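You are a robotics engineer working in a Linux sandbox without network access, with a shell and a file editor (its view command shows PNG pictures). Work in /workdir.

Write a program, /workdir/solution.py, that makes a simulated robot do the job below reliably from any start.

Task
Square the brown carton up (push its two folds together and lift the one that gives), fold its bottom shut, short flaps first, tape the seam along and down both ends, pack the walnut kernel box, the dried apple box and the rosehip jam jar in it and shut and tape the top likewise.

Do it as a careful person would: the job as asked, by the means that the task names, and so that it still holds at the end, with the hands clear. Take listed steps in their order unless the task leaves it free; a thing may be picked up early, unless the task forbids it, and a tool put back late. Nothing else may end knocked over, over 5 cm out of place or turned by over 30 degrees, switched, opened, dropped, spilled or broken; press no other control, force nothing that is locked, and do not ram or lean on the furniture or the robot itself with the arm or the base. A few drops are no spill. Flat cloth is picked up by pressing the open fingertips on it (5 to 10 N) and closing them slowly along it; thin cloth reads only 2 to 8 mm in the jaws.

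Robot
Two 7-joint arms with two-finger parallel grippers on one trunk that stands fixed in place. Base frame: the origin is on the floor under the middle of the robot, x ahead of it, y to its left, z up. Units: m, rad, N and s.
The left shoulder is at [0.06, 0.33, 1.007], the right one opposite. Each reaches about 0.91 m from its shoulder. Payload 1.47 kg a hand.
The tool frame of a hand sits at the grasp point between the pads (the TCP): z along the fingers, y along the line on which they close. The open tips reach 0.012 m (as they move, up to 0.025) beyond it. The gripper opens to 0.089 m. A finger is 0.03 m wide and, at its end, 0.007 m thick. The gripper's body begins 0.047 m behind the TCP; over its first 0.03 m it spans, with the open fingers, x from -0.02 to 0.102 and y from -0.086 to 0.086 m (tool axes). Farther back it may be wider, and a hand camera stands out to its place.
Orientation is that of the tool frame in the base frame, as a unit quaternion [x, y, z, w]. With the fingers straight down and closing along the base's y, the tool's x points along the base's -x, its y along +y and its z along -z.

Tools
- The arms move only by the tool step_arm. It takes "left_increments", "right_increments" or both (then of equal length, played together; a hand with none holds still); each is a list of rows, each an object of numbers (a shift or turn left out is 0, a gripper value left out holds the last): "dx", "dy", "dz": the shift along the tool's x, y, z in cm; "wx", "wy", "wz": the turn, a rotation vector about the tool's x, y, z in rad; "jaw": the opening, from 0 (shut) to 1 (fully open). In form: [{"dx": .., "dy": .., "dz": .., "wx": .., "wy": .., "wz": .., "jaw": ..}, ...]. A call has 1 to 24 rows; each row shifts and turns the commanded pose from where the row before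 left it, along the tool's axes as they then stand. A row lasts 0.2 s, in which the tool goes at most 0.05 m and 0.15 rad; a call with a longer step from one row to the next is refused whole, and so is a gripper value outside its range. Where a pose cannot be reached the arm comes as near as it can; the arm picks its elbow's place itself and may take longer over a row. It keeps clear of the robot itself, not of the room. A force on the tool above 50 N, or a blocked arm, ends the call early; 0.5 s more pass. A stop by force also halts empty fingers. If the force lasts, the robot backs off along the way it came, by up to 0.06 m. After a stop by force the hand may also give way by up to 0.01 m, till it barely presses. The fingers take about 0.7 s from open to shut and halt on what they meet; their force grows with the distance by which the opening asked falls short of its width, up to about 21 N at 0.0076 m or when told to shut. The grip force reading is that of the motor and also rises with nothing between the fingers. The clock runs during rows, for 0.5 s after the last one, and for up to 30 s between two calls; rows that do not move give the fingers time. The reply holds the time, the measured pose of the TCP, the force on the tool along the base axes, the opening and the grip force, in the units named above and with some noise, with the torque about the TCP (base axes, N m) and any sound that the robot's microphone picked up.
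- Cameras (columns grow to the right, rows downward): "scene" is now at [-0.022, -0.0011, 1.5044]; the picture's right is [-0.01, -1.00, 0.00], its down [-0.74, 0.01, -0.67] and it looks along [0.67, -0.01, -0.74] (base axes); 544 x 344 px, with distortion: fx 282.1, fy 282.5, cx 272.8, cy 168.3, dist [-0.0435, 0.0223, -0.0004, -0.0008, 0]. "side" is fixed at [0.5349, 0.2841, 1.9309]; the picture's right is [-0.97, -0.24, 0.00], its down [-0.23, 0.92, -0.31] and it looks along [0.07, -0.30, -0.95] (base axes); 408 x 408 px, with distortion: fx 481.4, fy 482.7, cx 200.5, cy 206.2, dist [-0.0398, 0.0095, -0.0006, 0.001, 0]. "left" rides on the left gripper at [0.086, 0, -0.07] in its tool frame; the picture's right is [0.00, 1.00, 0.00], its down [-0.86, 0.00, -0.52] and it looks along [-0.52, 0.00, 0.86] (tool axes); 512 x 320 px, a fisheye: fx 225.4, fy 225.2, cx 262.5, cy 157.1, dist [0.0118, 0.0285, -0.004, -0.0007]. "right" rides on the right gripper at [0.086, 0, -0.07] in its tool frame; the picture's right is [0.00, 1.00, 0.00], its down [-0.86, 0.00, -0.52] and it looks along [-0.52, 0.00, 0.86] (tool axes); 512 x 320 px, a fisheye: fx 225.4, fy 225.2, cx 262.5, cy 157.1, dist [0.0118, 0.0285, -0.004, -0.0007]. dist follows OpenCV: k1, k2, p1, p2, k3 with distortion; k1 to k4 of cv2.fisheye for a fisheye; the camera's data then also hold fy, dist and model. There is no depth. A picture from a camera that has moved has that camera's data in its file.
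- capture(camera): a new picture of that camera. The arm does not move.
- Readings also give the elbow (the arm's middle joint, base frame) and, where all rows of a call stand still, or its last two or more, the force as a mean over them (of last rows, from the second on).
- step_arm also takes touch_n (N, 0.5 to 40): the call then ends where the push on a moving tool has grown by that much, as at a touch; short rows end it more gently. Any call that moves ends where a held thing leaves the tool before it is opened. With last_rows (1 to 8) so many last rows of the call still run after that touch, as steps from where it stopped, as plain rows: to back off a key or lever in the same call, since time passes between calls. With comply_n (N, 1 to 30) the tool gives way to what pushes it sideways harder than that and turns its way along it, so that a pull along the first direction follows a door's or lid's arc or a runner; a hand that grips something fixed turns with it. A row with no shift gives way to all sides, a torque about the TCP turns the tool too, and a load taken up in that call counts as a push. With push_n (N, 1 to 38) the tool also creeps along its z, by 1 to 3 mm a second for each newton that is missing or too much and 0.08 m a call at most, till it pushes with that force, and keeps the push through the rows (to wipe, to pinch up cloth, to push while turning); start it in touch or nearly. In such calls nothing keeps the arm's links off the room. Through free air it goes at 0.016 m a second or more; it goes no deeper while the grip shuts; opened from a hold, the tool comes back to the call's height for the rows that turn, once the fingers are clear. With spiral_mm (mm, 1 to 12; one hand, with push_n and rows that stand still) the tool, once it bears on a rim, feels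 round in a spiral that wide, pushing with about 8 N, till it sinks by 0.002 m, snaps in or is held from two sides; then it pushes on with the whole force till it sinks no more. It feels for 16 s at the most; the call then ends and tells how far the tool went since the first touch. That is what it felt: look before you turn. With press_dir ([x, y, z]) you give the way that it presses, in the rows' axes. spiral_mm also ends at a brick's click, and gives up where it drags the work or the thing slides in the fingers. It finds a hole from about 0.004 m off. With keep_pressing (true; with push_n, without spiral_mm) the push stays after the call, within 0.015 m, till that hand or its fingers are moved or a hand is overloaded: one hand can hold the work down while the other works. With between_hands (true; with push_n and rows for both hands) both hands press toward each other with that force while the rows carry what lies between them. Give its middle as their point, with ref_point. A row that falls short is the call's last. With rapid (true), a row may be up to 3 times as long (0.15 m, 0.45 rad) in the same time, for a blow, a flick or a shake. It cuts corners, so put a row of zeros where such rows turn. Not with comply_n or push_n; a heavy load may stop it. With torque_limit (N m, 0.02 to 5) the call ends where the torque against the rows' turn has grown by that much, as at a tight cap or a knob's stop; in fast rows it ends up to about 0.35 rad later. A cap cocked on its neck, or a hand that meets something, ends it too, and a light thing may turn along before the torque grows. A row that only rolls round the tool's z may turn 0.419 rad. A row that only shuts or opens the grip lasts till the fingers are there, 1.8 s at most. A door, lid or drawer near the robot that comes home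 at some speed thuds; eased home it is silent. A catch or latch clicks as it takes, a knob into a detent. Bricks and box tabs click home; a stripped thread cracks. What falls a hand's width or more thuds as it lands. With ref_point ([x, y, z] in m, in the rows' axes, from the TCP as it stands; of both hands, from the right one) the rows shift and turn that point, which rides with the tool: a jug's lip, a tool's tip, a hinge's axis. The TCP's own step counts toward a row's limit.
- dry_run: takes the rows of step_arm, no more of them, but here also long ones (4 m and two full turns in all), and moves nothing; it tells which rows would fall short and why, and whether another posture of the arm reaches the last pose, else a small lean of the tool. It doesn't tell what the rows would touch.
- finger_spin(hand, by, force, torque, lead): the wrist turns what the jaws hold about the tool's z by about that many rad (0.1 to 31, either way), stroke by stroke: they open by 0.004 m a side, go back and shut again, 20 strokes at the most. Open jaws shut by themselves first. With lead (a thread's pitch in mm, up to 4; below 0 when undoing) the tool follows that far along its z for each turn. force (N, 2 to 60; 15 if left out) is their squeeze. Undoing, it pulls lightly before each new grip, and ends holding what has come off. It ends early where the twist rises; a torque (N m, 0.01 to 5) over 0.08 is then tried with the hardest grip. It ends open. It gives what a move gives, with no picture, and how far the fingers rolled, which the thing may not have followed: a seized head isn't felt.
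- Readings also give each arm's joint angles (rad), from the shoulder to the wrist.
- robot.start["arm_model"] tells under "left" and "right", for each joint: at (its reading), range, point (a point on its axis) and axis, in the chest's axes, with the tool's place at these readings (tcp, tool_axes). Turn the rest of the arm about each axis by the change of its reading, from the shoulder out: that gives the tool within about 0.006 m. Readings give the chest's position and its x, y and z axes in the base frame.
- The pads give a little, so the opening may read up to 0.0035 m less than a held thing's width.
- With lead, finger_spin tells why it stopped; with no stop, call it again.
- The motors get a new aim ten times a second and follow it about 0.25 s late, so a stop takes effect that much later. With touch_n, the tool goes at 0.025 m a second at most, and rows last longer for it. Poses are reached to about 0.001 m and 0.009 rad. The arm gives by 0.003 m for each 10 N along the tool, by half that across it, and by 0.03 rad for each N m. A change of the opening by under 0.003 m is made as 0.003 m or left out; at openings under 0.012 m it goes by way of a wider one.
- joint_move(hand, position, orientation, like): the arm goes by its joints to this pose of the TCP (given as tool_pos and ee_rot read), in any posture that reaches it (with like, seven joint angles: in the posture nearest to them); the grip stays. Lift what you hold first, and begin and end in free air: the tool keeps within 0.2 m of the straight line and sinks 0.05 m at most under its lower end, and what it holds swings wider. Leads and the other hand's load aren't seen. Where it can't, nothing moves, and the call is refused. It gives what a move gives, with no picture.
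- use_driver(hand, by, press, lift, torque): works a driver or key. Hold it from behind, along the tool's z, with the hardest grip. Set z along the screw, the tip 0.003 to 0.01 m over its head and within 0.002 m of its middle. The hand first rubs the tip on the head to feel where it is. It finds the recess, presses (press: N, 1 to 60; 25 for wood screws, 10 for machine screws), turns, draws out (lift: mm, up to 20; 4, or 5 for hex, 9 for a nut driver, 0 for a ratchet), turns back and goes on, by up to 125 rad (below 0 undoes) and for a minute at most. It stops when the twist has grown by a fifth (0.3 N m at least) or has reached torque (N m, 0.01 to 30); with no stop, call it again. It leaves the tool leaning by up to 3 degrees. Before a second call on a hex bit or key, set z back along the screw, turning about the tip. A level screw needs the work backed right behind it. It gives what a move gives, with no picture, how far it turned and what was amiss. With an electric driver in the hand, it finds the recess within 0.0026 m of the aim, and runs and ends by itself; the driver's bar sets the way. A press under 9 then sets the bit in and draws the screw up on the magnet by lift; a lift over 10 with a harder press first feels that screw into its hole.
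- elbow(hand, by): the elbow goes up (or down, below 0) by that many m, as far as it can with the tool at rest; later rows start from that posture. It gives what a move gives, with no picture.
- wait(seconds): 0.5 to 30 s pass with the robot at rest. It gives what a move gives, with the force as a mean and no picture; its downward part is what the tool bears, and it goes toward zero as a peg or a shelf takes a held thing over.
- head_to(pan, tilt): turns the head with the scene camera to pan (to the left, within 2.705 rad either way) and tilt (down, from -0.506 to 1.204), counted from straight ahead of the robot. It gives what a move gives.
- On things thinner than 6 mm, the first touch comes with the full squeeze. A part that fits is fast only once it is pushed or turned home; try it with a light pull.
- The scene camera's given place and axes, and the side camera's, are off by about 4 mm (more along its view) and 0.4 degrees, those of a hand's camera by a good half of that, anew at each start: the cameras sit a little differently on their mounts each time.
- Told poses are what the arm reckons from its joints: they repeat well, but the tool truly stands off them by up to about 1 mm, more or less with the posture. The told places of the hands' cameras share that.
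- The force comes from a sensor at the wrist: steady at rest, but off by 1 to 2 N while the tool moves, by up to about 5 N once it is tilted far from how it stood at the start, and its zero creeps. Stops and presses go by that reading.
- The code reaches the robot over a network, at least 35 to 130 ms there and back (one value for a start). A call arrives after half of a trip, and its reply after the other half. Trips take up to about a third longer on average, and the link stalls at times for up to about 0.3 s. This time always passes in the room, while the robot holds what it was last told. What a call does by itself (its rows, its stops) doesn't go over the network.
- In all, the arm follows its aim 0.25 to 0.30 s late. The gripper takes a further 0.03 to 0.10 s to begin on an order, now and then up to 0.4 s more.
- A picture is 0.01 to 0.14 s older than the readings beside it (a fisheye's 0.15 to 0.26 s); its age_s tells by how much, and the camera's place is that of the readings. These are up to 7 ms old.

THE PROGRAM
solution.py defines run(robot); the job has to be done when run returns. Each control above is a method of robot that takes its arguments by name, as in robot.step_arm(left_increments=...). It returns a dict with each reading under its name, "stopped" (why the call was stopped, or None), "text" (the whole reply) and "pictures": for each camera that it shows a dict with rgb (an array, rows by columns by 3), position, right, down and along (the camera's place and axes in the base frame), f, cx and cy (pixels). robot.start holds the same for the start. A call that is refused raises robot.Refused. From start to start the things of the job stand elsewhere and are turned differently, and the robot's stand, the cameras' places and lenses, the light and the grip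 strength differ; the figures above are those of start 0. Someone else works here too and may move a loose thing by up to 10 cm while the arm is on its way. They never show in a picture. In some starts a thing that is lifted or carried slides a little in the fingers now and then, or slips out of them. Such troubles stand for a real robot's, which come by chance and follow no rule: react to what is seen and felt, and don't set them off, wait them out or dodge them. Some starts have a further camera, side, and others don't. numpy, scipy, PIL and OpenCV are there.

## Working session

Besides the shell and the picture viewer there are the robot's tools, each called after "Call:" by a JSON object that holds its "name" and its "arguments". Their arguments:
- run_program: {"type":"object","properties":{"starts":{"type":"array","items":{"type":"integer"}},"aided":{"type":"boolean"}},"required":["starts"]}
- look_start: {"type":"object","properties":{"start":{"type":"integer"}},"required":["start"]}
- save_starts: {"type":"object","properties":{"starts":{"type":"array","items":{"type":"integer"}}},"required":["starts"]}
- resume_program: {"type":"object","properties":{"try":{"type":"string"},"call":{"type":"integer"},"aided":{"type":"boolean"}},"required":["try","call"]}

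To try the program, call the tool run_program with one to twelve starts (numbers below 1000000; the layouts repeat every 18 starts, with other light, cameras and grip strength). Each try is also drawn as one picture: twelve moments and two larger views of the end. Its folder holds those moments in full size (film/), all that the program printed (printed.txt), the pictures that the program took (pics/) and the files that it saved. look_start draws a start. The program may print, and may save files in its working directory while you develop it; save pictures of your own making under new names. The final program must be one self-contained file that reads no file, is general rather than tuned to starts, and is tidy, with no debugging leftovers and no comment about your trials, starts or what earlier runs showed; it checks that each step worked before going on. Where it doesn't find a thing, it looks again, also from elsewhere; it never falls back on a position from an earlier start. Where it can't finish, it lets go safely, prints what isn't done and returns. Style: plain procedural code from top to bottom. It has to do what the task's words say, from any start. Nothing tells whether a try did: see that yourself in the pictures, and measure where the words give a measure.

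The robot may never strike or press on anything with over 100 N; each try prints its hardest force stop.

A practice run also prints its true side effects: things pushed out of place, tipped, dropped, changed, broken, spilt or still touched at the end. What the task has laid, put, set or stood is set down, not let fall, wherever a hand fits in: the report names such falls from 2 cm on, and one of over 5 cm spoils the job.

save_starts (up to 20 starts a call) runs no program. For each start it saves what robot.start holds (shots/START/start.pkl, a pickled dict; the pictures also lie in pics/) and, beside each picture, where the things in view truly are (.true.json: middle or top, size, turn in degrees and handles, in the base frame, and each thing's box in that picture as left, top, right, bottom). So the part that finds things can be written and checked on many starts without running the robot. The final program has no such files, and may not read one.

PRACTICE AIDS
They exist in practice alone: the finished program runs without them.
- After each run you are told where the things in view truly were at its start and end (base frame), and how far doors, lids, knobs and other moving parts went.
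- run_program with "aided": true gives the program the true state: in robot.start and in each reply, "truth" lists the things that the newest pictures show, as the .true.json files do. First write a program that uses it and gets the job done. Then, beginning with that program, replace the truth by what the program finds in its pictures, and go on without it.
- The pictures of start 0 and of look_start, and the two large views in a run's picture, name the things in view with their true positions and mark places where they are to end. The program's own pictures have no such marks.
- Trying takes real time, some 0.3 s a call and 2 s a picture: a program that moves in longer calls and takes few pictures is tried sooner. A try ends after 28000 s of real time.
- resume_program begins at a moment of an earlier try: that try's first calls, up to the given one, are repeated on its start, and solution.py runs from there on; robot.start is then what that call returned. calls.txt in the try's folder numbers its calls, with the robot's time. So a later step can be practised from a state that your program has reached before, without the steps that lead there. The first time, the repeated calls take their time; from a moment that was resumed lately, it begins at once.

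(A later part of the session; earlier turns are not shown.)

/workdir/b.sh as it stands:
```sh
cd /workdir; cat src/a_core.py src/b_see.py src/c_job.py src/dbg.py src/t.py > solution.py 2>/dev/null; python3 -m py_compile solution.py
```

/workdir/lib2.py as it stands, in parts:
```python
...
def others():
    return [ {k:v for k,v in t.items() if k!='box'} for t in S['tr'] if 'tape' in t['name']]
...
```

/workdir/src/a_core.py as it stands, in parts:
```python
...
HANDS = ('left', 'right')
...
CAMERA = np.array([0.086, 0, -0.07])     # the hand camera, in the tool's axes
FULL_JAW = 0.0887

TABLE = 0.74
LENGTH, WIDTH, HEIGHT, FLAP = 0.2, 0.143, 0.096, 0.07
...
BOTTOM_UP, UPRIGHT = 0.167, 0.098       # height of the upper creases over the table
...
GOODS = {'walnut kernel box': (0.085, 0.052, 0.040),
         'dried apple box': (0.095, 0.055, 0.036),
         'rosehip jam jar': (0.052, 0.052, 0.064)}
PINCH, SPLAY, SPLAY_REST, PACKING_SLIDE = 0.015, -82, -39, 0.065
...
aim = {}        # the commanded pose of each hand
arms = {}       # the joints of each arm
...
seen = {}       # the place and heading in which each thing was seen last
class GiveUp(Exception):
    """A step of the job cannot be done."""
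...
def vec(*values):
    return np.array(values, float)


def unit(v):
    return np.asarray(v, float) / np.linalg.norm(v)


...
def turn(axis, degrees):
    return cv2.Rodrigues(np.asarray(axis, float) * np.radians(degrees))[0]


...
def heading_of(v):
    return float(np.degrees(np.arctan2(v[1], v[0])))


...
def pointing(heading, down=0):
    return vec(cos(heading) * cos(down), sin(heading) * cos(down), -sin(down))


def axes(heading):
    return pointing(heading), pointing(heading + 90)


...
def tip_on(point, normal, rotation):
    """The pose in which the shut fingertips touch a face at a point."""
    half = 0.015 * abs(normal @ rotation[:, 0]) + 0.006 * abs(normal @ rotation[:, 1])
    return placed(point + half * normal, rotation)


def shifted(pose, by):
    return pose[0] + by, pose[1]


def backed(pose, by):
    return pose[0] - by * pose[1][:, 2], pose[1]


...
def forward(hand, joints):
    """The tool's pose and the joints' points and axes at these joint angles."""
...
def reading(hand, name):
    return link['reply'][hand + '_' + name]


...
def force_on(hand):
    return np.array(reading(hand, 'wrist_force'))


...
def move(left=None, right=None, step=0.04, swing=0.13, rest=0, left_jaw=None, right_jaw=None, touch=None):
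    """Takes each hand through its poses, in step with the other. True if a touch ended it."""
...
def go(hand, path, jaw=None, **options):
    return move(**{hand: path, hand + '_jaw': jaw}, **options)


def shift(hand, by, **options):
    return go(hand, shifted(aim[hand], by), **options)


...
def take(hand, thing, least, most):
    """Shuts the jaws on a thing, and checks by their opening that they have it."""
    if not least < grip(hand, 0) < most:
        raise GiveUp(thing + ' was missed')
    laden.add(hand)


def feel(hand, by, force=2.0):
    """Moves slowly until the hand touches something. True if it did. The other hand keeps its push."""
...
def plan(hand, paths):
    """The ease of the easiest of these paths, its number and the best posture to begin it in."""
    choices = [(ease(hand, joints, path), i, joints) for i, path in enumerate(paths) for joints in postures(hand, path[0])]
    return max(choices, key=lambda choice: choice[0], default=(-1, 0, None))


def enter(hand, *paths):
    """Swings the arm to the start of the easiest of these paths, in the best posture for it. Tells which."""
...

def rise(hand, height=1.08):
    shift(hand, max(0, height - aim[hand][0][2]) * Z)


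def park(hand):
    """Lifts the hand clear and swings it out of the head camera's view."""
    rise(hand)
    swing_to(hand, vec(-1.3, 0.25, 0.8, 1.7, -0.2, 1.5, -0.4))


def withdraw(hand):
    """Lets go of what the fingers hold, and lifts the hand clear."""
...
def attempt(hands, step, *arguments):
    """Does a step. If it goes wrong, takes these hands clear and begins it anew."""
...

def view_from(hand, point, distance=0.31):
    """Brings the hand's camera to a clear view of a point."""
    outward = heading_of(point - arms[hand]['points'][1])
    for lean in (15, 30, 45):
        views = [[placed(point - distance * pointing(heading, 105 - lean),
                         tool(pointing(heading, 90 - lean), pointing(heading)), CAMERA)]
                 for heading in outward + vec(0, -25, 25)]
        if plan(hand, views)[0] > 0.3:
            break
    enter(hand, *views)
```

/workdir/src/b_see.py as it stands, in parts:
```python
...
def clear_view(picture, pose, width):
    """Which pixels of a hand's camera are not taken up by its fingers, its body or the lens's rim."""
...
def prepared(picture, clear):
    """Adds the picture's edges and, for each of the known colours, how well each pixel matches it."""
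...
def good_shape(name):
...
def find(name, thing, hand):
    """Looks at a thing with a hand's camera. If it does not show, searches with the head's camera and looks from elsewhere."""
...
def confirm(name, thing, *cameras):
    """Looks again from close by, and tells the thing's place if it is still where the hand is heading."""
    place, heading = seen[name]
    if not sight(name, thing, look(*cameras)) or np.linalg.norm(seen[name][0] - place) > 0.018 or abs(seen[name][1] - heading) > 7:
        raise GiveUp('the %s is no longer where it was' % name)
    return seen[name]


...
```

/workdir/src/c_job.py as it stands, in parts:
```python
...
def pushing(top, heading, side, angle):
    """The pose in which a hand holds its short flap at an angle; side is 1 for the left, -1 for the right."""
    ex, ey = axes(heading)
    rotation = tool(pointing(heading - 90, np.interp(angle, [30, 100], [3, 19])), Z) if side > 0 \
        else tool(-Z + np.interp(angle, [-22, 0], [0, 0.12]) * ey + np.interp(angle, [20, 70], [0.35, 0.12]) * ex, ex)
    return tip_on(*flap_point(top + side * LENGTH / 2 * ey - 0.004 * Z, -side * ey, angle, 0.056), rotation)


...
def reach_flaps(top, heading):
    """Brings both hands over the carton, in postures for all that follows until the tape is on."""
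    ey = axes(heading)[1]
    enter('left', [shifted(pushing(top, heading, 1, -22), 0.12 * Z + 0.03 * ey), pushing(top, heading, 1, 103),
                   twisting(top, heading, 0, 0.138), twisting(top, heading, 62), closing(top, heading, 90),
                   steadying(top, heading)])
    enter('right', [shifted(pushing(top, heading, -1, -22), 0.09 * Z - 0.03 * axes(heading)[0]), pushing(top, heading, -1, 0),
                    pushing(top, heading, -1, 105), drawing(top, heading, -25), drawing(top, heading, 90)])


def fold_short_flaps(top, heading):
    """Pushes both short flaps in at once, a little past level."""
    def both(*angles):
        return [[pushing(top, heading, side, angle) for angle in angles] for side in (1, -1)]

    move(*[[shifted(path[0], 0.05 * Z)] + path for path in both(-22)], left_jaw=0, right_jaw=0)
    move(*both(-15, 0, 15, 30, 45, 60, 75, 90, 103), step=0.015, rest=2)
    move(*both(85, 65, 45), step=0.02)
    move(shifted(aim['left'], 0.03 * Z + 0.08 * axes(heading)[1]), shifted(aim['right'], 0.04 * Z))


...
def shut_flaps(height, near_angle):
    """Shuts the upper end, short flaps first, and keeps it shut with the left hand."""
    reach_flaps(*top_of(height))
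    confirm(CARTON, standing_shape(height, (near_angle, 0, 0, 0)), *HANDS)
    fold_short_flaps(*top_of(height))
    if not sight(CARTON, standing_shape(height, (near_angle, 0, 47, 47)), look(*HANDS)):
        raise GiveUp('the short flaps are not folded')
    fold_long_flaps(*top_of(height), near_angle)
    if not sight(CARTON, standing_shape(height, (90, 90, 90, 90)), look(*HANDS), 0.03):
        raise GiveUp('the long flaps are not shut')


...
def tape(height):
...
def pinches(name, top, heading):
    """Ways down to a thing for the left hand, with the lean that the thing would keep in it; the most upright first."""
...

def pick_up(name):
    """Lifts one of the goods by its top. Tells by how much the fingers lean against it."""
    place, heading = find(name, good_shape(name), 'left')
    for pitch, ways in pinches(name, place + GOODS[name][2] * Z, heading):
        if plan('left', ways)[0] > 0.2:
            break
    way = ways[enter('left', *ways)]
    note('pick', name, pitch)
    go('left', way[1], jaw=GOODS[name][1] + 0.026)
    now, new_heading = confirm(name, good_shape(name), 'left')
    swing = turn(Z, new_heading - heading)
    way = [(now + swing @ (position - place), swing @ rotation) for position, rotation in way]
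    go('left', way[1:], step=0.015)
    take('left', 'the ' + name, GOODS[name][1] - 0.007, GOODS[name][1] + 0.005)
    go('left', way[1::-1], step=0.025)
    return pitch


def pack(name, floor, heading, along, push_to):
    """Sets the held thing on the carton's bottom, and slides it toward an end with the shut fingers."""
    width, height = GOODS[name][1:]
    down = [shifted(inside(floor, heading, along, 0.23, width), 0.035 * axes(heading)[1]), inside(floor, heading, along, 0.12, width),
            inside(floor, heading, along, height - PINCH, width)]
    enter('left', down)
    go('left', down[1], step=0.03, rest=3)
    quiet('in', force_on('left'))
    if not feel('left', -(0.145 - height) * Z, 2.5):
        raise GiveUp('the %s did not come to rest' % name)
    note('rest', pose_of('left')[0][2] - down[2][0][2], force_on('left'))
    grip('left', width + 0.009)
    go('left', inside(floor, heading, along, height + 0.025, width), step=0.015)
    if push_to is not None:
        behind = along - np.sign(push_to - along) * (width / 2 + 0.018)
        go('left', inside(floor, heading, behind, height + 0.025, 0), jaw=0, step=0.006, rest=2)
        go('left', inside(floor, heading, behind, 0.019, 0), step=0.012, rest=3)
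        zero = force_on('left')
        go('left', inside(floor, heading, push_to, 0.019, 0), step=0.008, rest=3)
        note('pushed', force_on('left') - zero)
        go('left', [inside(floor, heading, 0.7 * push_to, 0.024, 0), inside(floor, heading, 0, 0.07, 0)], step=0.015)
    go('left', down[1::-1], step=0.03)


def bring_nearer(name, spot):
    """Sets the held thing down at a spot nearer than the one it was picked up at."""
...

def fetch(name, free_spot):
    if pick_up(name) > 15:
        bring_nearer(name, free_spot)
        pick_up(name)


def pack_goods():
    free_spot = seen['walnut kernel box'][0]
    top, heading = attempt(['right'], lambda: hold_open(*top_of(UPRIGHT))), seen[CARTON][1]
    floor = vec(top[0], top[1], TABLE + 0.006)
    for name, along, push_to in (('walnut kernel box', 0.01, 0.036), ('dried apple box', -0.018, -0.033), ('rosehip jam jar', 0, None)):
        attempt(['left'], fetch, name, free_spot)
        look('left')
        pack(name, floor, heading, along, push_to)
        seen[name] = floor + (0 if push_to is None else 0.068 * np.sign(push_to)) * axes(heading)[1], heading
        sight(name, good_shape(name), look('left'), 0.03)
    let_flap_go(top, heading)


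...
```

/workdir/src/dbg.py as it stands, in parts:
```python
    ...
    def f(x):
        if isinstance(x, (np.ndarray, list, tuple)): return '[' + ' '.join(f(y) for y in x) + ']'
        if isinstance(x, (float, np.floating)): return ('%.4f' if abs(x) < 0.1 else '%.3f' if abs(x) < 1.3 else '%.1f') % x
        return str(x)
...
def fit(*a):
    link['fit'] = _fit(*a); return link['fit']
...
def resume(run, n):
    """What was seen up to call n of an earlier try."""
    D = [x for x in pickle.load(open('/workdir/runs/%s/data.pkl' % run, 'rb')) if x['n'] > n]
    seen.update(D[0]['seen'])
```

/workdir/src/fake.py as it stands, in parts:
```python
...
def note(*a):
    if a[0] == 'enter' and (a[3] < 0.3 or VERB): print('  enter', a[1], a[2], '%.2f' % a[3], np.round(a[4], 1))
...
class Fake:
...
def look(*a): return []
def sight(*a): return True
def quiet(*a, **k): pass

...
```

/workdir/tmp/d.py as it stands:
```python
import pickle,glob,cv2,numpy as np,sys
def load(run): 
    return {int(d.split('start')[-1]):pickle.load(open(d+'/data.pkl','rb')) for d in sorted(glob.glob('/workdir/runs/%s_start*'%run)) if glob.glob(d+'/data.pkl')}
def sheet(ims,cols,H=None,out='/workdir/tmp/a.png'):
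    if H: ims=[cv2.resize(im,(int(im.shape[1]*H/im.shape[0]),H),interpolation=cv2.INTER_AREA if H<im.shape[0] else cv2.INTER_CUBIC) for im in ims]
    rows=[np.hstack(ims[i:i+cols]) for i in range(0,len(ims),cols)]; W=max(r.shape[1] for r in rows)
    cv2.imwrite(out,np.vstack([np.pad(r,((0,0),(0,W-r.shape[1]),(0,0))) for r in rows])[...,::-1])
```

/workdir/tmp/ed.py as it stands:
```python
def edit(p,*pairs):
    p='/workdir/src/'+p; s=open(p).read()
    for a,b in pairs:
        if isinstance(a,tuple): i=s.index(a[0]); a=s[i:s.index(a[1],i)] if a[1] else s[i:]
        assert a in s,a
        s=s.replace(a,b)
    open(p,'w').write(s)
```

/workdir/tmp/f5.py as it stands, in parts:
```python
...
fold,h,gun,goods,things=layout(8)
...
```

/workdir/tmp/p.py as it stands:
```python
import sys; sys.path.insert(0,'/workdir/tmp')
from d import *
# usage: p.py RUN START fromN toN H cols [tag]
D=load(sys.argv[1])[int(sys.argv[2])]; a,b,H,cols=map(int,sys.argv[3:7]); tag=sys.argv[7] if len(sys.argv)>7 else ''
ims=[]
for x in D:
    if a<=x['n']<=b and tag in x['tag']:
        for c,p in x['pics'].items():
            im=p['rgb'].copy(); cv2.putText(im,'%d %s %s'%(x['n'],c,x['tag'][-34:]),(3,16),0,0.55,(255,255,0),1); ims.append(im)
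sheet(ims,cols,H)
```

```bash
cd /workdir; cat tmp/f5.py; sed -n 1,124p src/fake.py | head -130
```

```text
exec(open('src/fake.py').read())
def note(*a):
    if a[0]=='enter': SC.append('%s%.2f'%(a[1][0],a[3]))
def report(R,*tag):
    miss={}
    for e in R.log:
        if e['miss']>1e-3 or e['lim']<0.03 or e['gap']<0.005 or e['low']<0.01: k=e['who']+e['h'][0]+('M' if e['miss']>1e-3 else 'L%d'%e['j'] if e['lim']<0.03 else 'G' if e['gap']<.005 else 'T'); miss[k]=max(miss.get(k,-1),round(e['miss'] if e['miss']>1e-3 else -e['lim'] if e['lim']<.03 else -e['gap'],3))
    print(*tag,*SC,{k:float(v) for k,v in miss.items()})
fold,h,gun,goods,things=layout(8)
if __name__=='__main__':
  z,near=((BOTTOM_UP,0),(UPRIGHT,-39))[int(sys.argv[1])]
  for dx,dy,h in [(0,0,54),(.02,0,52),(-.015,0,54),(0,.02,54),(0,-.025,52),(0,0,47),(0,0,58),(.015,-.015,48),(.02,-.015,55)]:
    SC=[]; R=Fake(8); start_up(); R.log=[]; pl=SPOT+vec(dx,dy,0); seen.update({CARTON:(pl,h),GUN:gun})
    try:
        shut_flaps(z,near); seen[CARTON]=pl,h; tape(z)
        if z>.1: turn_over()
    except Exception as e: SC.append(repr(e)[:40])
    report(R,z,dx,dy,h)
import re, pickle, sys, json, traceback
src = open('/workdir/src/a_core.py').read()
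job = open('/workdir/src/c_job.py').read()
job = re.sub(r'raise GiveUp\(.*\)', 'pass', job).replace('for _ in range(6):', 'for _ in ():')
exec(compile(src, 'core', 'exec')); exec(open('/workdir/src/b_see.py').read()); exec(compile(job, 'job', 'exec'))
np.set_printoptions(precision=3, suppress=True, linewidth=200)
def note(*a):
    if a[0] == 'enter' and (a[3] < 0.3 or VERB): print('  enter', a[1], a[2], '%.2f' % a[3], np.round(a[4], 1))
VERB = False; link["verbose"] = True
def hand_sph(w, gun=False):
    t = tip_reach(w); s = []
    for g in (1, -1):
        for x in (0.008, -0.008):
            for z in (t - 0.006, t - 0.022, t - 0.038): s.append((x, g * (w / 2 + 0.002), z, 0.007))
        s += [(0, g * (0.024 + 0.42 * w), -0.035, 0.015), (0, g * (0.037 + 0.4 * w), -0.06, 0.014), (0, g * 0.022, -0.075, 0.03), (0, g * 0.018, -0.115, 0.035)]
    s += [(0, 0, z, 0.043) for z in (-0.15, -0.19, -0.24, -0.29)] + [(-0.04, 0, -0.098, 0.02), (0.092, 0, -0.078, 0.02), (0.06, 0, -0.1, 0.012)]
    n0 = len(s)
    if gun: s += [(-x, 0, 0, 0.018) for x in (0, 0.03, 0.06, 0.085)] + [(0.092 + 0.028 * np.cos(a), -0.026 + 0.028 * np.sin(a), 0.003, 0.03) for a in np.arange(6) * 1.047] + [(x, 0.025, z, 0.014) for x in (0.15, 0.175) for z in (-0.014, 0.02)]
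    s = np.array(s); s[n0:, :3] = s[n0:, :3] @ turn(Y, GUN_TILT)
    return s
def arm_sph(h, q, w, gun):
    (p, R), P, A = forward(h, q); s = hand_sph(w, gun); o = [np.c_[p + s[:, :3] @ R.T, s[:, 3]]]
    knee = P[5] + A[4] * ((P[3] - P[5]) @ A[4]) * 0.65
    for a, b, r in ((P[6], P[5], 0.05), (P[5], knee, 0.048), (knee, P[3], 0.055), (P[3], P[2] * 0.7 + P[1] * 0.3, 0.06), (P[2] * 0.7 + P[1] * 0.3, P[1], 0.062)):
        o.append([[*(a + (b - a) * k), r] for k in np.linspace(0, 1, 5)])
    return np.vstack(o), P[3]
def gap(a, b): return (np.linalg.norm(a[:, None, :3] - b[None, :, :3], axis=2) - a[:, None, 3] - b[None, :, 3]).min()
def swivel(h, q):
    _, P, A = forward(h, q); S = P[1]; a = unit(P[5] - S); e = P[3] - S; e = e - a * (e @ a); up = unit(Z - a * a[2]); out = np.cross(up, a) * (1 if h == 'left' else -1)
    return np.degrees(np.arctan2(e @ out, e @ up))
def posture(h, pose, phi, seed):
    q, m = solve(h, pose, np.array(seed, float), 80)
    for _ in range(80):
        (p, R), P, A = forward(h, q); J = np.vstack([np.cross(A, p - P).T, A.T]); n = np.linalg.svd(J)[2][-1]
        d = (swivel(h, q + 0.01 * n) - swivel(h, q)) / 0.01; e = phi - swivel(h, q)
        if abs(e) < 1: break
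        q, m = solve(h, pose, q + n * np.clip(e / d, -0.1, 0.1))
    return q
class Fake:
    class Refused(Exception): pass
    def __init__(s, n=0):
        s.start = pickle.load(open('/workdir/shots/%d/start.pkl' % n, 'rb')); read_arms(s.start)
        s.q = {h: np.array(s.start[h + '_joint angles']) for h in HANDS}; s.w = dict(left=FULL_JAW, right=FULL_JAW)
        s.cmd = {h: forward(h, s.q[h])[0] for h in HANDS}; s.gun = False; s.carton = np.zeros((0, 4)); s.phi = {}; s.log = []; s.things = np.zeros((0, 4))
        link.update(robot=s, reply=s.reply()); aim.update({h: pose_of(h) for h in HANDS})
    def reply(s):
        r = dict(stopped=None, text='snap')
        for h in HANDS:
            p, R = forward(h, s.q[h])[0]
            r.update({h + '_tool_pos': p, h + '_ee_rot': Rotation.from_matrix(R).as_quat(), h + '_wrist_force': np.zeros(3), h + '_wrist_torque': np.zeros(3), h + '_width': s.w[h], h + '_joint angles': s.q[h].copy()})
        return r
    def rate(s, hs, miss, free=False):
        fr = [f for f in traceback.extract_stack() if f.filename == 'job']
        who = '%s:%d' % (fr[0].name[:12], fr[-1].lineno) if fr else '-'
        S = {h: arm_sph(h, s.q[h], s.w[h], s.gun and h == 'right') for h in HANDS}; g = gap(S['left'][0], S['right'][0])
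        for h in hs:
            lo, hi = arms[h]['limits'].T; m = np.minimum(s.q[h] - lo, hi - s.q[h]); a = S[h][0][-25:]
            over = a[a[:, 0] + a[:, 3] > 0.51]; body = a[:-10]
            s.log.append(dict(who=who, h=h, q=s.q[h].copy(), lim=m.min(), j=m.argmin() + 1, miss=miss[h], gap=g, el=S[h][1], low=(over[:, 2] - over[:, 3]).min() - TABLE if len(over) else 1,
                              trunk=(np.hypot(np.maximum(0, a[:, 0] - 0.0), np.maximum(0, np.abs(a[:, 1]) - 0.1)) - a[:, 3])[:-5].min(), things=gap(S[h][0], s.things) if len(s.things) else 1, swing=min(gap(S[h][0], s.carton) if len(s.carton) else 1, (S[h][0][:, 2] - S[h][0][:, 3]).min() - TABLE - 0.03, 0.88 - (S[h][0][:, 0] + S[h][0][:, 3]).max()) if free else 1))
    def step_arm(s, left_increments=None, right_increments=None, **k):
        rows = {h: r for h, r in zip(HANDS, (left_increments, right_increments)) if r}
        for i in range(len(next(iter(rows.values())))):
            miss = {}
            for h in rows:
                r = rows[h][i]; p, R = old = s.cmd[h]
                s.cmd[h] = p + R @ vec(r['dx'], r['dy'], r['dz']) / 100, R @ Rotation.from_rotvec([r['wx'], r['wy'], r['wz']]).as_matrix()
                if 'jaw' in r: s.w[h] = r['jaw'] * FULL_JAW
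                for part in (0.5, 1): s.q[h], miss[h] = solve(h, between(old, s.cmd[h], part), s.q[h])
                if s.phi.get(h) is not None: s.q[h] = posture(h, s.cmd[h], s.phi[h], s.q[h])
            s.rate(rows, miss)
        return s.reply()
    def joint_move(s, hand, position, orientation, like):
        s.cmd[hand] = np.array(position), Rotation.from_quat(orientation).as_matrix()
        q0 = s.q[hand]
        for part in np.linspace(0, 1, 5)[1:]: s.q[hand] = q0 + (np.array(like) - q0) * part; s.rate([hand], {hand: 0}, True)
        return s.reply()
    def elbow(s, hand, by):
        z0 = forward(hand, s.q[hand])[1][3][2]
        for _ in range(60):
            (p, R), P, A = forward(hand, s.q[hand]); J = np.vstack([np.cross(A, p - P).T, A.T]); n = np.linalg.svd(J)[2][-1]
            rise = np.cross(A[:3], P[3] - P[:3])[:, 2] @ n[:3]
            if abs(rise) < 0.01 or (P[3][2] - z0 - by) * by > 0: break
            s.q[hand], _ = solve(hand, s.cmd[hand], s.q[hand] + n * 0.05 * np.sign(rise * by))
        s.rate([hand], {hand: 0}); return s.reply()
    def head_to(s, **k): return s.reply()
    def show(s, only=None, bad=False, tag=''):
        groups = []
        for e in s.log:
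            g = [x for x in groups[-2:] if (x[0]['who'], x[0]['h']) == (e['who'], e['h'])]
            g[0].append(e) if g else groups.append([e])
        for g in groups:
            w = {k: min(e[k] for e in g) for k in ('lim', 'gap', 'low', 'trunk', 'things', 'swing')}; miss = max(e['miss'] for e in g); q4 = min(e['q'][3] for e in g); e = g[-1]
            flags = ''.join(' %s=%.3f' % (k, w[k]) + ('(j%d)' % min(g, key=lambda e: e['lim'])['j'] if k == 'lim' else '') for k, t in dict(lim=0.2, gap=0.015, low=0.03, trunk=0.13, things=0.01, swing=0.03).items() if w[k] < t) + (' MISS=%.3f' % miss if miss > 1e-3 else '') + (' q4=%.2f' % q4 if q4 < 0.7 else '')
            if (only and e['h'] != only) or (bad and not flags) or (not flags and len(g) < 6): continue
            print(tag, e['who'], e['h'][0], ' '.join('%.1f' % x for x in e['q']), 'el', ' '.join('%.2f' % x for x in e['el']), 'phi %.0f' % swivel(e['h'], e['q']), flags)
def feel(hand, by, force=2.0):
    shift(hand, by * 0.5, step=0.02); return True
def take(hand,*a): laden.add(hand); link['robot'].w[hand]=a[1]+0.003
def gun_in_hand(): return vec(12,0)
def state(): pass
def press(*a, **k): return True
def start_up():
    for hand in HANDS: park(hand)
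def layout(n):
    T = {}
    for cam in ('scene', 'side', 'left', 'right'):
        try: T.update({t['name']: t for t in json.load(open('/workdir/shots/%d/pics/000_%s.true.json' % (n, cam)))['things']})
        except FileNotFoundError: pass
    import glob
    for f in glob.glob('/workdir/runs/041_start%d/truth.pkl' % n): T.update(pickle.load(open(f, 'rb')))
    if 'brown carton' in T: h = T['brown carton']['yaw'] + 90; fold = np.array(T['brown carton']['centre']) + 0.1 * axes(h)[1]
    else: b = T['brown carton back wall']; h = heading_of(-np.array(b['axis'])); fold = np.array(b['centre']) + 0.24 * axes(h)[1]
    fold[2] = TABLE
    g = T.get('blue tape gun') or dict(centre=[0.72, -0.55, 0.77], yaw=0); u, v = axes(g['yaw']); p = np.array(g['centre']) - 0.054 * u - 0.019 * v; p[2] = 0.772
    goods = {k: (np.array(T[k]['centre']), T[k]['yaw']) for k in GOODS}
    sph = np.array([[*(c + pointing(y) * d), 0.033] for k, (c, y) in goods.items() for d in ((-0.02, 0.02) if 'box' in k else (0,))])
    return fold, h, (p, g['yaw']), goods, sph
def look(*a): return []
def sight(*a): return True
def quiet(*a, **k): pass

def blob(c, h, hx, hy, z0, z1):
    ex, ey = axes(h); return np.array([[*(vec(c[0], c[1], z) + ex * a + ey * b), 0.02] for a in np.linspace(-hx + 0.02, hx - 0.02, 5) for b in np.linspace(-hy + 0.02, hy - 0.02, 6) for z in (z0 + 0.02, z1 - 0.02)])
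```

```bash
cd /workdir; cp -r src src_ctx8a; cat tmp/vis.py; cat > tmp/v6.py <<'E'
exec(open('tmp/vis.py').read())
for s in (43,44):
  for x in load('063')[s]:
    if 'pick_up' in x['tag']:
      p=x['pics']['left']; P=[prepared(p,clear_view(p,x['poses']['left'],x['widths']['left']))]
      for name in GOODS:
        if name not in x['truth']: continue
        t=x['truth'][name]; out=[]
        for z in (0.731,0.74,0.749,0.758):
            pl,h,q=fit(good_shape(name),P,vec(*t['centre'][:2],z),t['yaw'],0.02,10*(name!='rosehip jam jar'))
            out.append('%.2f(%.0f)'%(q,1000*np.linalg.norm(pl[:2]-t['centre'][:2])))
        print(s,x['n'],x['tag'][-7:],name[:6],*out)
E
python3 tmp/v6.py
```

```text
import sys,time; sys.path.insert(0,'/workdir/tmp')
from d import *
exec(open('/workdir/src/a_core.py').read()); exec(open('/workdir/src/b_see.py').read())
np.set_printoptions(precision=1,suppress=True,linewidth=200)
def note(*a): pass
C='brown carton'
def prep(x,c):
    p=x['pics'][c]
    if c in HANDS:
        if 'poses' in x: pose,w=x['poses'][c],x['widths'][c]
        else:
            Rm=np.column_stack([-.52*p['along']-.86*p['down'],p['right'],.86*p['along']-.52*p['down']]); pose=(p['position']-Rm@CAMERA,Rm); w=FULL_JAW
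        return prepared(p,clear_view(p,pose,w))
    return prepared(p,np.ones(p['rgb'].shape[:2],np.float32))
def draw(p,thing,place,h,col=(0,255,0),base=None,k=1):
    im=base if base is not None else cv2.resize(np.clip(p['rgb']*(110/np.median(p['rgb']))*(0.5+.5*p['clear']),0,255).astype(np.uint8),None,fx=k,fy=k,interpolation=cv2.INTER_CUBIC)
    Rm=turn(Z,h); L=thing['lines'][unhidden(thing['lines'].mean(1),thing['panels'],Rm.T@(p['position']-place))]
    for a in project(p,place+L.mean(1)@Rm.T): cv2.circle(im,tuple(np.round(((a+.5)*k-.5)*8).astype(int)),6,col,-1,cv2.LINE_AA,3)
    return im
def flat_truth(T):
    for k, off in ((' left wall', 0.07), (' back wall', 0.24), (' right wall', 0.27)):
        if C + k in T:
            b = T[C + k]; h = wrap(heading_of(np.array(b['axis'])), 180); p = np.array(b['centre']) + (off-.1) * axes(h)[1]; p[2] = TABLE
            return p, h
def gun_truth(T):
    g=T['blue tape gun']; u, v = axes(g['yaw']); p = np.array(g['centre']) - 0.045 * u - 0.019 * v; p[2] = 0.772
    return p,g['yaw']
def err(f,t,per=360): return '%4.0f %4.0f %5.1f (%.2f)'%(*(1000*np.array(axes(t[1]))@(f[0]-t[0])),wrap(f[1]-t[1],per),f[2])
43 234 up/find walnut 1.33(4) 1.41(4) 1.43(4) 1.35(4)
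43 234 up/find dried  1.41(8) 1.45(6) 1.40(4) 1.20(2)
43 234 up/find rosehi 1.21(3) 1.18(3) 1.10(5) 0.99(8)
43 241 confirm walnut 1.18(4) 1.25(3) 1.29(2) 0.79(5)
43 241 confirm dried  1.01(10) 1.10(4) 1.04(4) 0.74(10)
43 241 confirm rosehi 0.83(26) 1.04(8) 0.88(3) 0.68(19)
43 249 up/find walnut 1.29(4) 1.37(4) 1.39(3) 1.32(3)
43 249 up/find dried  1.41(10) 1.42(7) 1.37(5) 1.24(3)
43 249 up/find rosehi 1.23(3) 1.17(4) 1.08(5) 0.97(7)
43 255 confirm walnut 1.15(5) 1.29(3) 1.33(3) 0.88(6)
43 255 confirm dried  1.04(12) 1.14(5) 1.11(4) 0.80(12)
43 255 confirm rosehi 0.77(6) 0.92(7) 0.88(2) 0.59(19)
44 233 up/find walnut 1.40(3) 1.49(3) 1.55(3) 1.54(2)
44 233 up/find dried  1.42(3) 1.47(2) 1.45(3) 1.31(6)
44 233 up/find rosehi 1.07(9) 1.06(6) 1.05(3) 0.98(1)
44 240 confirm walnut 1.29(9) 1.34(6) 1.57(3) 1.21(1)
44 240 confirm dried  0.98(13) 1.13(8) 1.23(3) 0.98(5)
44 240 confirm rosehi 1.17(27) 1.24(16) 1.23(5) 1.20(11)
```

```bash
cd /workdir; cat > tmp/e1.py <<'E'
exec(open('tmp/ed.py').read())
edit('a_core.py',
("""def rise(hand, height=1.08):
    shift(hand, max(0, height - aim[hand][0][2]) * Z)
""","""def rise(hand, height=1.08):
    \"\"\"Lifts the hand, and draws it in as far as the arm's length asks.\"\"\"
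    pose = shifted(aim[hand], max(0, height - aim[hand][0][2]) * Z)
    wrist = backed(pose, 0.29)[0] - arms[hand]['points'][1]
    excess = np.linalg.norm(wrist[:2]) - np.sqrt(ARM_LENGTH ** 2 - wrist[2] ** 2)
    go(hand, shifted(pose, -max(0, excess) * pointing(heading_of(wrist))))
"""),
("FULL_JAW = 0.0887\n","FULL_JAW = 0.0887\nARM_LENGTH = 0.62                       # from the shoulder to the wrist, nearly stretched\n"))
edit('c_job.py',
("np.interp(angle, [30, 100], [3, 19])","np.interp(angle, [30, 100, 114], [3, 19, 31])"),
("pushing(top, heading, 1, 103),","pushing(top, heading, 1, 114),"),
("pushing(top, heading, -1, 105),","pushing(top, heading, -1, 114),"),
("75, 90, 103), step=0.015, rest=2)","75, 90, 100, 114), step=0.015, rest=2)"),
("move(*both(85, 65, 45), step=0.02)","move(*both(100, 85, 65, 50), step=0.02)"),
("(near_angle, 0, 47, 47)","(near_angle, 0, 56, 56)"),
(("def pick_up(name):","def pack(name"),'''def hover_over(name):
    """Brings the open left hand close over one of the goods. Tells the lean of the fingers and their way down."""
    place, heading = find(name, good_shape(name), 'left')
    for pitch, ways in pinches(name, place + GOODS[name][2] * Z, heading):
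        if plan('left', ways)[0] > 0.2:
            break
    way = ways[enter('left', *ways)]
    note('pick', name, pitch)
    go('left', way[1], jaw=GOODS[name][1] + 0.026)
    now, new_heading = confirm(name, good_shape(name), 'left')
    swing = turn(Z, new_heading - heading)
    return pitch, [(now + swing @ (position - place), swing @ rotation) for position, rotation in way]


def room_wanted(name, others):
    """The shift that would leave room for a finger between a box and the other goods."""
    place, heading = seen[name]
    ahead, aside = axes(heading)
    pictures = look('left')
    for other in others:
        sight(other, good_shape(other), pictures)
        points = seen[other][0] + good_shape(other)['lines'].mean(1) @ turn(Z, seen[other][1]).T - place
        beside = min(points[np.abs(points @ ahead) < 0.03] @ aside, key=abs, default=1)
        gap = abs(beside) - GOODS[name][1] / 2
        quiet('gap', other, gap)
        if gap < 0.028:
            return -np.sign(beside) * (0.043 - gap) * aside
    return None


def drag(name, rotation, by):
    """Draws a box along by pressing the shut fingertips on its top."""
    point = seen[name][0] + GOODS[name][2] * Z - 0.008 * unit(by)
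    go('left', tip_on(point + 0.025 * Z, Z, rotation), jaw=0, step=0.008, rest=4)
    if not feel('left', -0.04 * Z, 3):
        raise GiveUp('the top of the %s was not felt' % name)
    note('drag', by, force_on('left'))
    go('left', [shifted(aim['left'], -0.002 * Z), shifted(aim['left'], by - 0.002 * Z)], step=0.004, rest=2)
    note('dragged', force_on('left'))
    shift('left', 0.05 * Z)
    seen[name] = seen[name][0] + by, seen[name][1]


def pick_up(name, others):
    """Lifts one of the goods by its top. Tells by how much the fingers lean against it."""
    pitch, way = hover_over(name)
    by = room_wanted(name, others)
    if by is not None:
        drag(name, way[2][1], by)
        withdraw('left')
        pitch, way = hover_over(name)
    go('left', way[1], step=0.015)
    if feel('left', way[2][0] - way[1][0], 2):
        raise GiveUp('the fingers met something on their way round the ' + name)
    take('left', 'the ' + name, GOODS[name][1] - 0.007, GOODS[name][1] + 0.005)
    confirm(name, good_shape(name), 'left')
    go('left', way[1::-1], step=0.025)
    return pitch


'''),
(("def fetch(name","def pack_goods"),'''def fetch(name, others, free_spot):
    if pick_up(name, others) > 15:
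        bring_nearer(name, free_spot)
        pick_up(name, others)


'''),
("""        attempt(['left'], fetch, name, free_spot)
""","""        others.remove(name)
        attempt(['left'], fetch, name, others, free_spot)
"""),
("    free_spot = seen['walnut kernel box'][0]\n","    free_spot, others = seen['walnut kernel box'][0], list(GOODS)\n"))
E
python3 tmp/e1.py; sh b.sh; python3 - <<'E'
exec(open('src/fake.py').read())
R=Fake(8)
for h in HANDS:
  for q4 in (0.3,0.5,0.6,0.7,0.9):
    q=vec(0,0.5,0,q4,0,1,0); pose,P,A=forward(h,q); print(q4, np.linalg.norm(backed(pose,0.29)[0]-arms[h]['points'][1]).round(3), np.linalg.norm(P[5]-P[1]).round(3), end=' | ')
  print(arms[h]['limits'][3])
E
python3 tmp/f5.py 0; python3 tmp/f5.py 1
```

```text
0.3 0.705 0.648 | 0.5 0.71 0.648 | 0.6 0.711 0.646 | 0.7 0.709 0.642 | 0.9 0.701 0.629 | [-0.052  3.159]
0.3 0.705 0.648 | 0.5 0.71 0.648 | 0.6 0.711 0.646 | 0.7 0.709 0.642 | 0.9 0.701 0.629 | [-0.052  3.159]
0.167 0 0 54 l0.28 r0.90 r0.97 r0.62 r0.70 r0.24 r0.62 r0.97 l0.58 l0.14 r0.68 {}
0.167 0.02 0 52 l0.29 r0.80 r0.97 r0.62 r0.70 r0.25 r0.62 r0.87 l0.58 l0.21 r0.59 {}
0.167 -0.015 0 54 l0.26 r0.90 r0.97 r0.62 r0.70 r0.20 r0.62 r0.95 l0.58 l0.10 r0.80 {}
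0.167 0 0.02 54 l0.25 r0.91 r0.97 r0.62 r0.70 r0.21 r0.62 r0.97 l0.56 l0.13 r0.73 {}
0.167 0 -0.025 52 l0.28 r0.92 r0.97 r0.62 r0.70 r0.22 r0.62 r0.97 l0.58 l0.20 r0.69 {}
0.167 0 0 47 l0.29 r0.89 r0.97 r0.62 r0.70 r0.20 r0.62 r0.96 l0.62 l0.23 r0.82 {}
0.167 0 0 58 l0.24 r0.82 r0.97 r0.62 r0.70 r0.18 r0.62 r0.96 l0.60 l0.07 r0.47 {}
0.167 0.015 -0.015 48 l0.33 r0.91 r0.97 r0.62 r0.70 r0.25 r0.62 r0.95 l0.64 l0.23 r0.77 {}
0.167 0.02 -0.015 55 l0.28 r0.73 r0.97 r0.62 r0.70 r-1.00 GiveUp('the right hand cannot reach its  {}
0.098 0 0 54 l0.14 r0.98 r0.97 r0.62 r0.70 r0.30 r0.62 r1.04 l0.44 {}
0.098 0.02 0 52 l0.17 r0.99 r0.97 r0.62 r0.70 r0.26 r0.62 r1.02 l0.48 {}
0.098 -0.015 0 54 l0.10 r0.95 r0.97 r0.62 r0.70 r0.27 r0.62 r1.01 l0.41 {}
0.098 0 0.02 54 l0.11 r0.98 r0.97 r0.62 r0.70 r0.24 r0.62 r1.04 l0.40 {}
0.098 0 -0.025 52 l0.19 r0.97 r0.97 r0.62 r0.70 r0.32 r0.62 r1.03 l0.48 {}
0.098 0 0 47 l0.14 r0.95 r0.97 r0.62 r0.70 r0.17 r0.62 r1.02 l0.46 {}
0.098 0 0 58 l0.11 r0.99 r0.97 r0.62 r0.70 r0.32 r0.62 r1.05 l0.46 {}
0.098 0.015 -0.015 48 l0.14 r0.98 r0.97 r0.62 r0.70 r0.21 r0.62 r1.05 l0.50 {}
0.098 0.02 -0.015 55 l0.19 r0.95 r0.97 r0.62 r0.70 r0.27 r0.62 r1.01 l0.49 {}
```

```bash
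cd /workdir; cat > tmp/e1.py <<'E'
exec(open('tmp/ed.py').read())
edit('a_core.py',
(("    pose = shifted(aim[hand], max(0, height","\n\ndef park"),"""    lift = max(0, height - aim[hand][0][2]) * Z
    points = forward(hand, reading(hand, 'joint angles'))[1]
    wrist = points[5] + lift - points[1]
    excess = np.linalg.norm(wrist[:2]) - np.sqrt(ARM_LENGTH ** 2 - wrist[2] ** 2)
    shift(hand, lift - max(0, excess) * pointing(heading_of(wrist)))
"""),("ARM_LENGTH = 0.62 ","ARM_LENGTH = 0.635"))
E
python3 tmp/e1.py; cat > src/t.py <<'E'
@guarded
def run(robot):
    resume('063_start43', 213)
    pack_goods()
    shut_flaps(UPRIGHT, SPLAY_REST)
    tape(UPRIGHT)
E
sh b.sh; grep -n "turn_over\|hold_open" runs/063_start43/trace.txt | cut -c1-90 | tail -16
```

```text
232:211 t412 whole_job:1401/attempt:418/turn_over:1246 | [0.513, -0.13, 0.904] F[-5.1, 4.1
233:212 t415 whole_job:1401/attempt:418/turn_over:1247 | [0.513, -0.13, 0.789] F[-5.6, 4.2
234:213 t416 whole_job:1401/attempt:418/turn_over:1250 | [0.499, -0.119, 0.788] F[0.2, -0.
235:214 t418 whole_job:1401/attempt:418/turn_over:1251 | [0.49, -0.113, 1.008] F[0.6, -0.2
236:215 t419 whole_job:1401/attempt:418/turn_over:1253/look:1440/look:503 | [0.49, -0.113,
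237:#217 see turn_over carton (0.614 -0.200 53) q0.27 moved 4 err 2 -2 1.2 bb=90 lb=90 lw=
238:218 t426 402/pack_goods:1384/attempt:418/<lambda>:1384/hold_open:1273 | [0.49, -0.113,
239:219 t427 402/pack_goods:1384/attempt:418/<lambda>:1384/hold_open:1273 | [0.49, -0.113,
240:220 t429 402/pack_goods:1384/attempt:418/<lambda>:1384/hold_open:1274 | [0.49, -0.113,
241:221 t430 /<lambda>:1384/hold_open:1275/confirm:757/look:1440/look:503 | [0.49, -0.113,
242:#222 see pack_goods/hold_open/confirm carton (0.608 -0.205 57) q0.23 moved 9 err -7 0 
243:223 t434 402/pack_goods:1384/attempt:418/<lambda>:1384/hold_open:1276 | [0.49, -0.113,
244:224 t436 goods:1384/attempt:418/<lambda>:1384/hold_open:1277/take:307 | [0.49, -0.113,
245:225 t438 402/pack_goods:1384/attempt:418/<lambda>:1384/hold_open:1278 | [0.49, -0.113,
246:226 t444 402/pack_goods:1384/attempt:418/<lambda>:1384/hold_open:1279 | [0.49, -0.113,
247:227 t445 402/pack_goods:1384/attempt:418/<lambda>:1384/hold_open:1279 | [0.49, -0.113,
```

```bash
cd /workdir; sed -i 's/213/217/' src/t.py; sh b.sh
```

```text
(no output)
```

Call:
{"name": "resume_program", "arguments": {"try": "063_start43", "call": 217, "aided": true}}

```text
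start 43: the program ran to its end; ended at 696 s after 158 calls; force stops 0; side effects: parcel back top is still touched; parcel rings is still touched; picture: runs/064_start43/film.png
truly, at the start (base frame, m): brown carton middle [0.662, -0.178, 0.742], turned -85.0 degrees; walnut kernel box middle [0.816, 0.161, 0.769], turned 102.0 degrees; brown carton inside top [0.62, -0.181, 0.813], turned -85.0 degrees; dried apple box middle [0.909, 0.181, 0.767], turned 108.0 degrees; rosehip jam jar middle [0.726, 0.142, 0.781], turned 112.0 degrees; brown carton front bottom flap middle [0.579, -0.185, 0.742], turned to 0.0 degrees (shut 90.0, open 0.0); brown carton left bottom flap middle [0.58, -0.155, 0.748], turned to 0.0 degrees (shut 90.0, open 0.0); brown carton back bottom flap middle [0.591, -0.324, 0.751], turned to 0.0 degrees (shut 90.0, open 0.0); brown carton left wall middle [0.66, -0.148, 0.748], turned to 2.0 degrees (shut 90.0, open 0.0); brown carton back wall middle [0.675, -0.317, 0.751], turned to 178.0 degrees (shut 90.0, open 0.0)
truly, at the end (base frame, m): brown carton middle [0.549, -0.071, 0.851], turned -20.0 degrees; walnut kernel box middle [0.484, -0.167, 0.803], turned 18.0 degrees; brown carton inside top [0.531, -0.113, 0.781], turned -20.0 degrees; dried apple box middle [0.909, 0.182, 0.767], turned 107.0 degrees; rosehip jam jar middle [0.727, 0.142, 0.781], turned 112.0 degrees; brown carton back top flap middle [0.489, -0.247, 0.834], turned to -55.3 degrees (shut 90.0, open 0.0); produce board middle [0.819, 0.162, 0.744], turned 102.0 degrees; brown carton back wall middle [0.508, -0.193, 0.786], turned to 92.4 degrees (shut 90.0, open 0.0); brown carton right top flap middle [0.613, -0.202, 0.888], turned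 to -0.0 degrees (shut 90.0, open 0.0); brown carton right wall middle [0.624, -0.168, 0.816], turned to 87.6 degrees (shut 90.0, open 0.0); brown carton back bottom flap middle [0.526, -0.142, 0.758], turned to 88.1 degrees (shut 90.0, open 0.0); brown carton front top flap middle [0.53, -0.125, 0.889], turned to 70.7 degrees (shut 90.0, open 0.0); brown carton right bottom flap middle [0.596, -0.137, 0.776], turned to 89.6 degrees (shut 90.0, open 0.0); brown carton left top flap middle [0.422, -0.131, 0.892], turned to 0.0 degrees (shut 90.0, open 0.0); brown carton front bottom flap middle [0.544, -0.08, 0.791], turned to 89.3 degrees (shut 90.0, open 0.0); brown carton left wall middle [0.433, -0.097, 0.821], turned to 87.6 degrees (shut 90.0, open 0.0)
truly, parts that move: brown carton front bottom flap turns from 90 (shut) to 0 (open) degrees: 0 at the start, -1.5 to 90.3 on the way, 89.3 at the end; brown carton left bottom flap turns from 90 (shut) to 0 (open) degrees: 0 at the start, 0 to 102.6 on the way, 89.6 at the end; brown carton back bottom flap turns from 90 (shut) to 0 (open) degrees: 0 at the start, -1.5 to 90.4 on the way, 88.1 at the end; brown carton left wall turns from 90 (shut) to 0 (open) degrees: 2 at the start, 2 to 135 on the way, 87.6 at the end; brown carton back wall turns from 90 (shut) to 0 (open) degrees: 178 at the start, 45 to 178 on the way, 92.4 at the end; brown carton back top flap turns from 90 (shut) to 0 (open) degrees: 0 at the start, -81.7 to 3.6 on the way, -55.3 at the end; brown carton front top flap turns from 90 (shut) to 0 (open) degrees: 0 at the start, -0.9 to 123.2 on the way, 70.7 at the end; brown carton left top flap turns from 90 (shut) to 0 (open) degrees: 0 at the start, 0 to 0 on the way, 0 at the end
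#20 pick walnut kernel box 14
#23 see pack_goods/fetch/pick_up/hover_over/confirm walnut kernel box (0.782 0.175 -73) q1.27 moved 38 err -2 -1 0.4 
Trying again, because the walnut kernel box is no longer where it was.
#33 pick walnut kernel box 7
#41 drag [0.0309 0.0093 -0.0000] [0.100 -0.100 0.500]
#42 dragged [-1.100 0.500 4.1]
#55 pick walnut kernel box 14
#75 rest 0.0791 [-2.9 -1.8 2.5]
#80 pushed [10.0 -16.5 -5.1]
#84 see pack_goods walnut kernel box (0.467 -0.155 60) q0.80 moved 49 err 4 19 40.4 
#93 pick dried apple box 45
#98 UNSEEN pack_goods/fetch/pick_up/room_wanted rosehip jam jar (0.861 0.045 0) q0.26 moved 166 err 134 -96 -0.0 
Trying again, because the fingers met something on their way round the dried apple box.
#113 pick dried apple box 45
#118 UNSEEN pack_goods/fetch/pick_up/room_wanted rosehip jam jar (0.841 0.231 0) q0.24 moved 143 err 114 89 -0.0 
Trying again, because the fingers met something on their way round the dried apple box.
#132 pick dried apple box 45
#137 UNSEEN pack_goods/fetch/pick_up/room_wanted rosehip jam jar (0.840 0.230 0) q0.24 moved 142 err 113 88 -0.0 
Trying again, because the fingers met something on their way round the dried apple box.
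#151 pick dried apple box 45
#156 UNSEEN pack_goods/fetch/pick_up/room_wanted rosehip jam jar (0.839 0.231 0) q0.22 moved 142 err 112 89 -0.0 
#158 GIVEUP the fingers met something on their way round the dried apple box
```

```bash
cd /workdir; cat > tr.sh <<'E'
# usage: tr.sh RUN[_startN] from to [l|r|q]
f=$(ls -d /workdir/runs/$1* | head -1)/trace.txt
awk -v a=$2 -v b=$3 '{n=$1; sub("#","",n)} n+0>=a&&n+0<=b' $f | grep -v 'view_from' | { [ "$4" = q ] && cat || sed 's/ q\[[^]]*\]//g'; } | sed -E 's/, / /g; s/\b0\./\./g; s/^([0-9]+) t[0-9]+ [^|]*\/([^/]*\/[^/|]*)\|/\1 \2|/' | { case "$4" in l) cut -d'|' -f1,2;; r) cut -d'|' -f1,3;; *) cat;; esac; }
E
sh tr.sh 064 5 10; sh tr.sh 064 56 84 | grep -v hover_over; sh tr.sh 064 93 101 l;  python3 tmp/p.py 064 43 56 100 260 3
```

```text
#5 see pack_goods/hold_open/confirm carton (.607 -.205 57) q0.24 moved 9 err -7 1 5.0 bb=90 fb=90 lb=90 lw=88 rb=90
6 <lambda>:1432/hold_open:1282 | [.49 -.113 1.008] F[.2 -.4 .8] w0.0698 | [.617 -.292 .9] F[-.1 .6 -.2] w0.0402
7 hold_open:1283/take:308 | [.49 -.113 1.008] F[.4 -.5 .8] w0.0698 | [.617 -.292 .9] F[.0 .6 -.2] w0.0035
8 <lambda>:1432/hold_open:1284 | [.49 -.113 1.008] F[.5 -.6 1.0] w0.0698 | [.565 -.252 .9] F[.2 .5 -.6] w0.0035
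9 <lambda>:1432/hold_open:1285 | [.49 -.113 1.008] F[.1 -.1 .4] w0.0698 | [.531 -.3 .852] F[-.6 -2.4 12.5] w0.0035
10 <lambda>:1432/hold_open:1285 | [.49 -.113 1.008] F[.0 .2 .7] w0.0698 | [.53 -.302 .845] F[.1 -2.8 12.2] w0.0035
57 look:1489/look:509 | [.807 .188 .855] F[.0 .1 .2] w0.0780 | [.53 -.301 .839] F[-.1 .2 -.5] w0.0035
59 fetch:1425/pick_up:1377 | [.802 .187 .854] F[.1 .1 .5] w0.0780 | [.53 -.301 .839] F[-.1 .1 -.7] w0.0035
60 fetch:1425/pick_up:1378 | [.802 .188 .795] F[.0 .2 .6] w0.0780 | [.53 -.301 .839] F[.0 -.1 -.7] w0.0035
61 pick_up:1380/take:308 | [.802 .188 .796] F[-.4 .3 2.7] w0.0534 | [.53 -.301 .839] F[.0 .2 -.8] w0.0035
62 look:1489/look:509 | [.802 .188 .796] F[-.1 .4 2.7] w0.0534 | [.53 -.301 .839] F[.2 -.1 -.7] w0.0035
#63 see pack_goods/fetch/pick_up/confirm walnut kernel box (.803 .181 -74) q0.81 moved 4 err -2 -4 -1.0 
64 fetch:1425/pick_up:1382 | [.773 .193 1.003] F[.0 .1 -.6] w0.0534 | [.53 -.301 .839] F[.0 -.1 -.5] w0.0035
65 look:1489/look:509 | [.773 .193 1.003] F[-.1 .0 -.3] w0.0534 | [.53 -.301 .839] F[.1 -.2 -.7] w0.0035
67 t535 pack_goods:1438/pack:1391 | [.744 .125 1.0] F[-.2 .2 -.5] w0.0534 | [.53 -.301 .839] F[.1 -.1 -.7] w0.0035
68 t537 pack_goods:1438/pack:1391 | [.71 .061 .999] F[.0 .3 -.1] w0.0534 | [.53 -.301 .839] F[-.1 .1 -.8] w0.0035
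69 t538 pack_goods:1438/pack:1391 | [.67 .002 .998] F[.1 .3 -.2] w0.0534 | [.53 -.301 .839] F[.0 .1 -.7] w0.0035
70 t540 pack_goods:1438/pack:1391 | [.624 -.051 .997] F[.0 .6 -.1] w0.0534 | [.53 -.301 .839] F[.1 -.1 -.8] w0.0035
71 t541 pack_goods:1438/pack:1391 | [.575 -.098 .998] F[1.0 .5 1.4] w0.0534 | [.529 -.301 .838] F[-.5 -.9 -.9] w0.0035
72 t543 pack_goods:1438/pack:1391 | [.523 -.138 .999] F[2.0 2.0 3.5] w0.0534 | [.528 -.301 .838] F[-2.5 -2.6 -.8] w0.0035
73 t545 pack_goods:1438/pack:1392 | [.549 -.16 .891] F[-2.4 1.3 6.4] w0.0511 | [.531 -.299 .843] F[3.9 2.7 6.9] w0.0035
#73 in [-2.4 1.3 6.4]
74 t547 pack_goods:1438/pack:1394 | [.547 -.163 .872] F[-2.3 -1.3 2.8] w0.0511 | [.531 -.297 .844] F[2.7 2.5 .6] w0.0035
75 t548 pack_goods:1438/pack:1394 | [.546 -.163 .871] F[-2.9 -1.8 2.5] w0.0511 | [.529 -.3 .843] F[1.4 2.2 9.0] w0.0035
76 t551 pack_goods:1438/pack:1397 | [.546 -.163 .872] F[-.3 .1 1.6] w0.0616 | [.529 -.303 .843] F[-1.3 -1.9 8.7] w0.0035
77 t552 pack_goods:1438/pack:1398 | [.551 -.157 .83] F[-2.2 -1.8 1.3] w0.0612 | [.529 -.302 .843] F[.0 -.5 9.0] w0.0035
78 t555 pack_goods:1438/pack:1401 | [.585 -.179 .833] F[-3.0 -1.1 .1] w0.0000 | [.53 -.303 .838] F[3.7 .6 -.5] w0.0035
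79 t557 pack_goods:1438/pack:1402 | [.59 -.177 .797] F[-.3 1.4 10.7] w0.0000 | [.528 -.301 .839] F[-.1 1.2 1.9] w0.0035
80 t560 pack_goods:1438/pack:1404 | [.537 -.15 .799] F[9.7 -15.1 5.6] w0.0000 | [.522 -.288 .84] F[-7.6 13.0 1.7] w0.0035
81 t561 pack_goods:1438/pack:1406 | [.555 -.164 .834] F[-5.3 -4.7 .2] w0.0000 | [.53 -.3 .839] F[5.3 4.9 1.5] w0.0035
82 t563 pack_goods:1438/pack:1407 | [.525 -.135 .989] F[.8 1.0 -3.3] w0.0000 | [.53 -.304 .837] F[.4 -1.2 -.8] w0.0035
83 look:1489/look:509 | [.523 -.137 .997] F[.3 .1 .4] w0.0000 | [.529 -.303 .837] F[.1 -.3 -.8] w0.0035
93 pick_up:1371/hover_over:1332 | [.87 .197 .992] F[-.2 .4 .4] w0.0000 
94 pick_up:1371/hover_over:1334 | [.899 .192 .846] F[.0 -.4 .8] w0.0807 
95 look:1489/look:509 | [.899 .192 .845] F[-.1 -.2 .5] w0.0807 
#96 see pack_goods/fetch/pick_up/hover_over/confirm dried apple box (.907 .180 -72) q0.82 moved 6 err -0 -2 -.2 
97 look:1489/look:509 | [.899 .192 .845] F[-.3 .1 .2] w0.0807 
#98 gap rosehip jam jar .131
99 fetch:1425/pick_up:1377 | [.894 .189 .845] F[.1 .2 .2] w0.0807 
100 fetch:1425/pick_up:1378 | [.895 .189 .799] F[-.1 -.2 1.5] w0.0807 
101 fetch:1425/pick_up:1378 | [.895 .189 .799] F[-.5 -.4 .9] w0.0807 
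```

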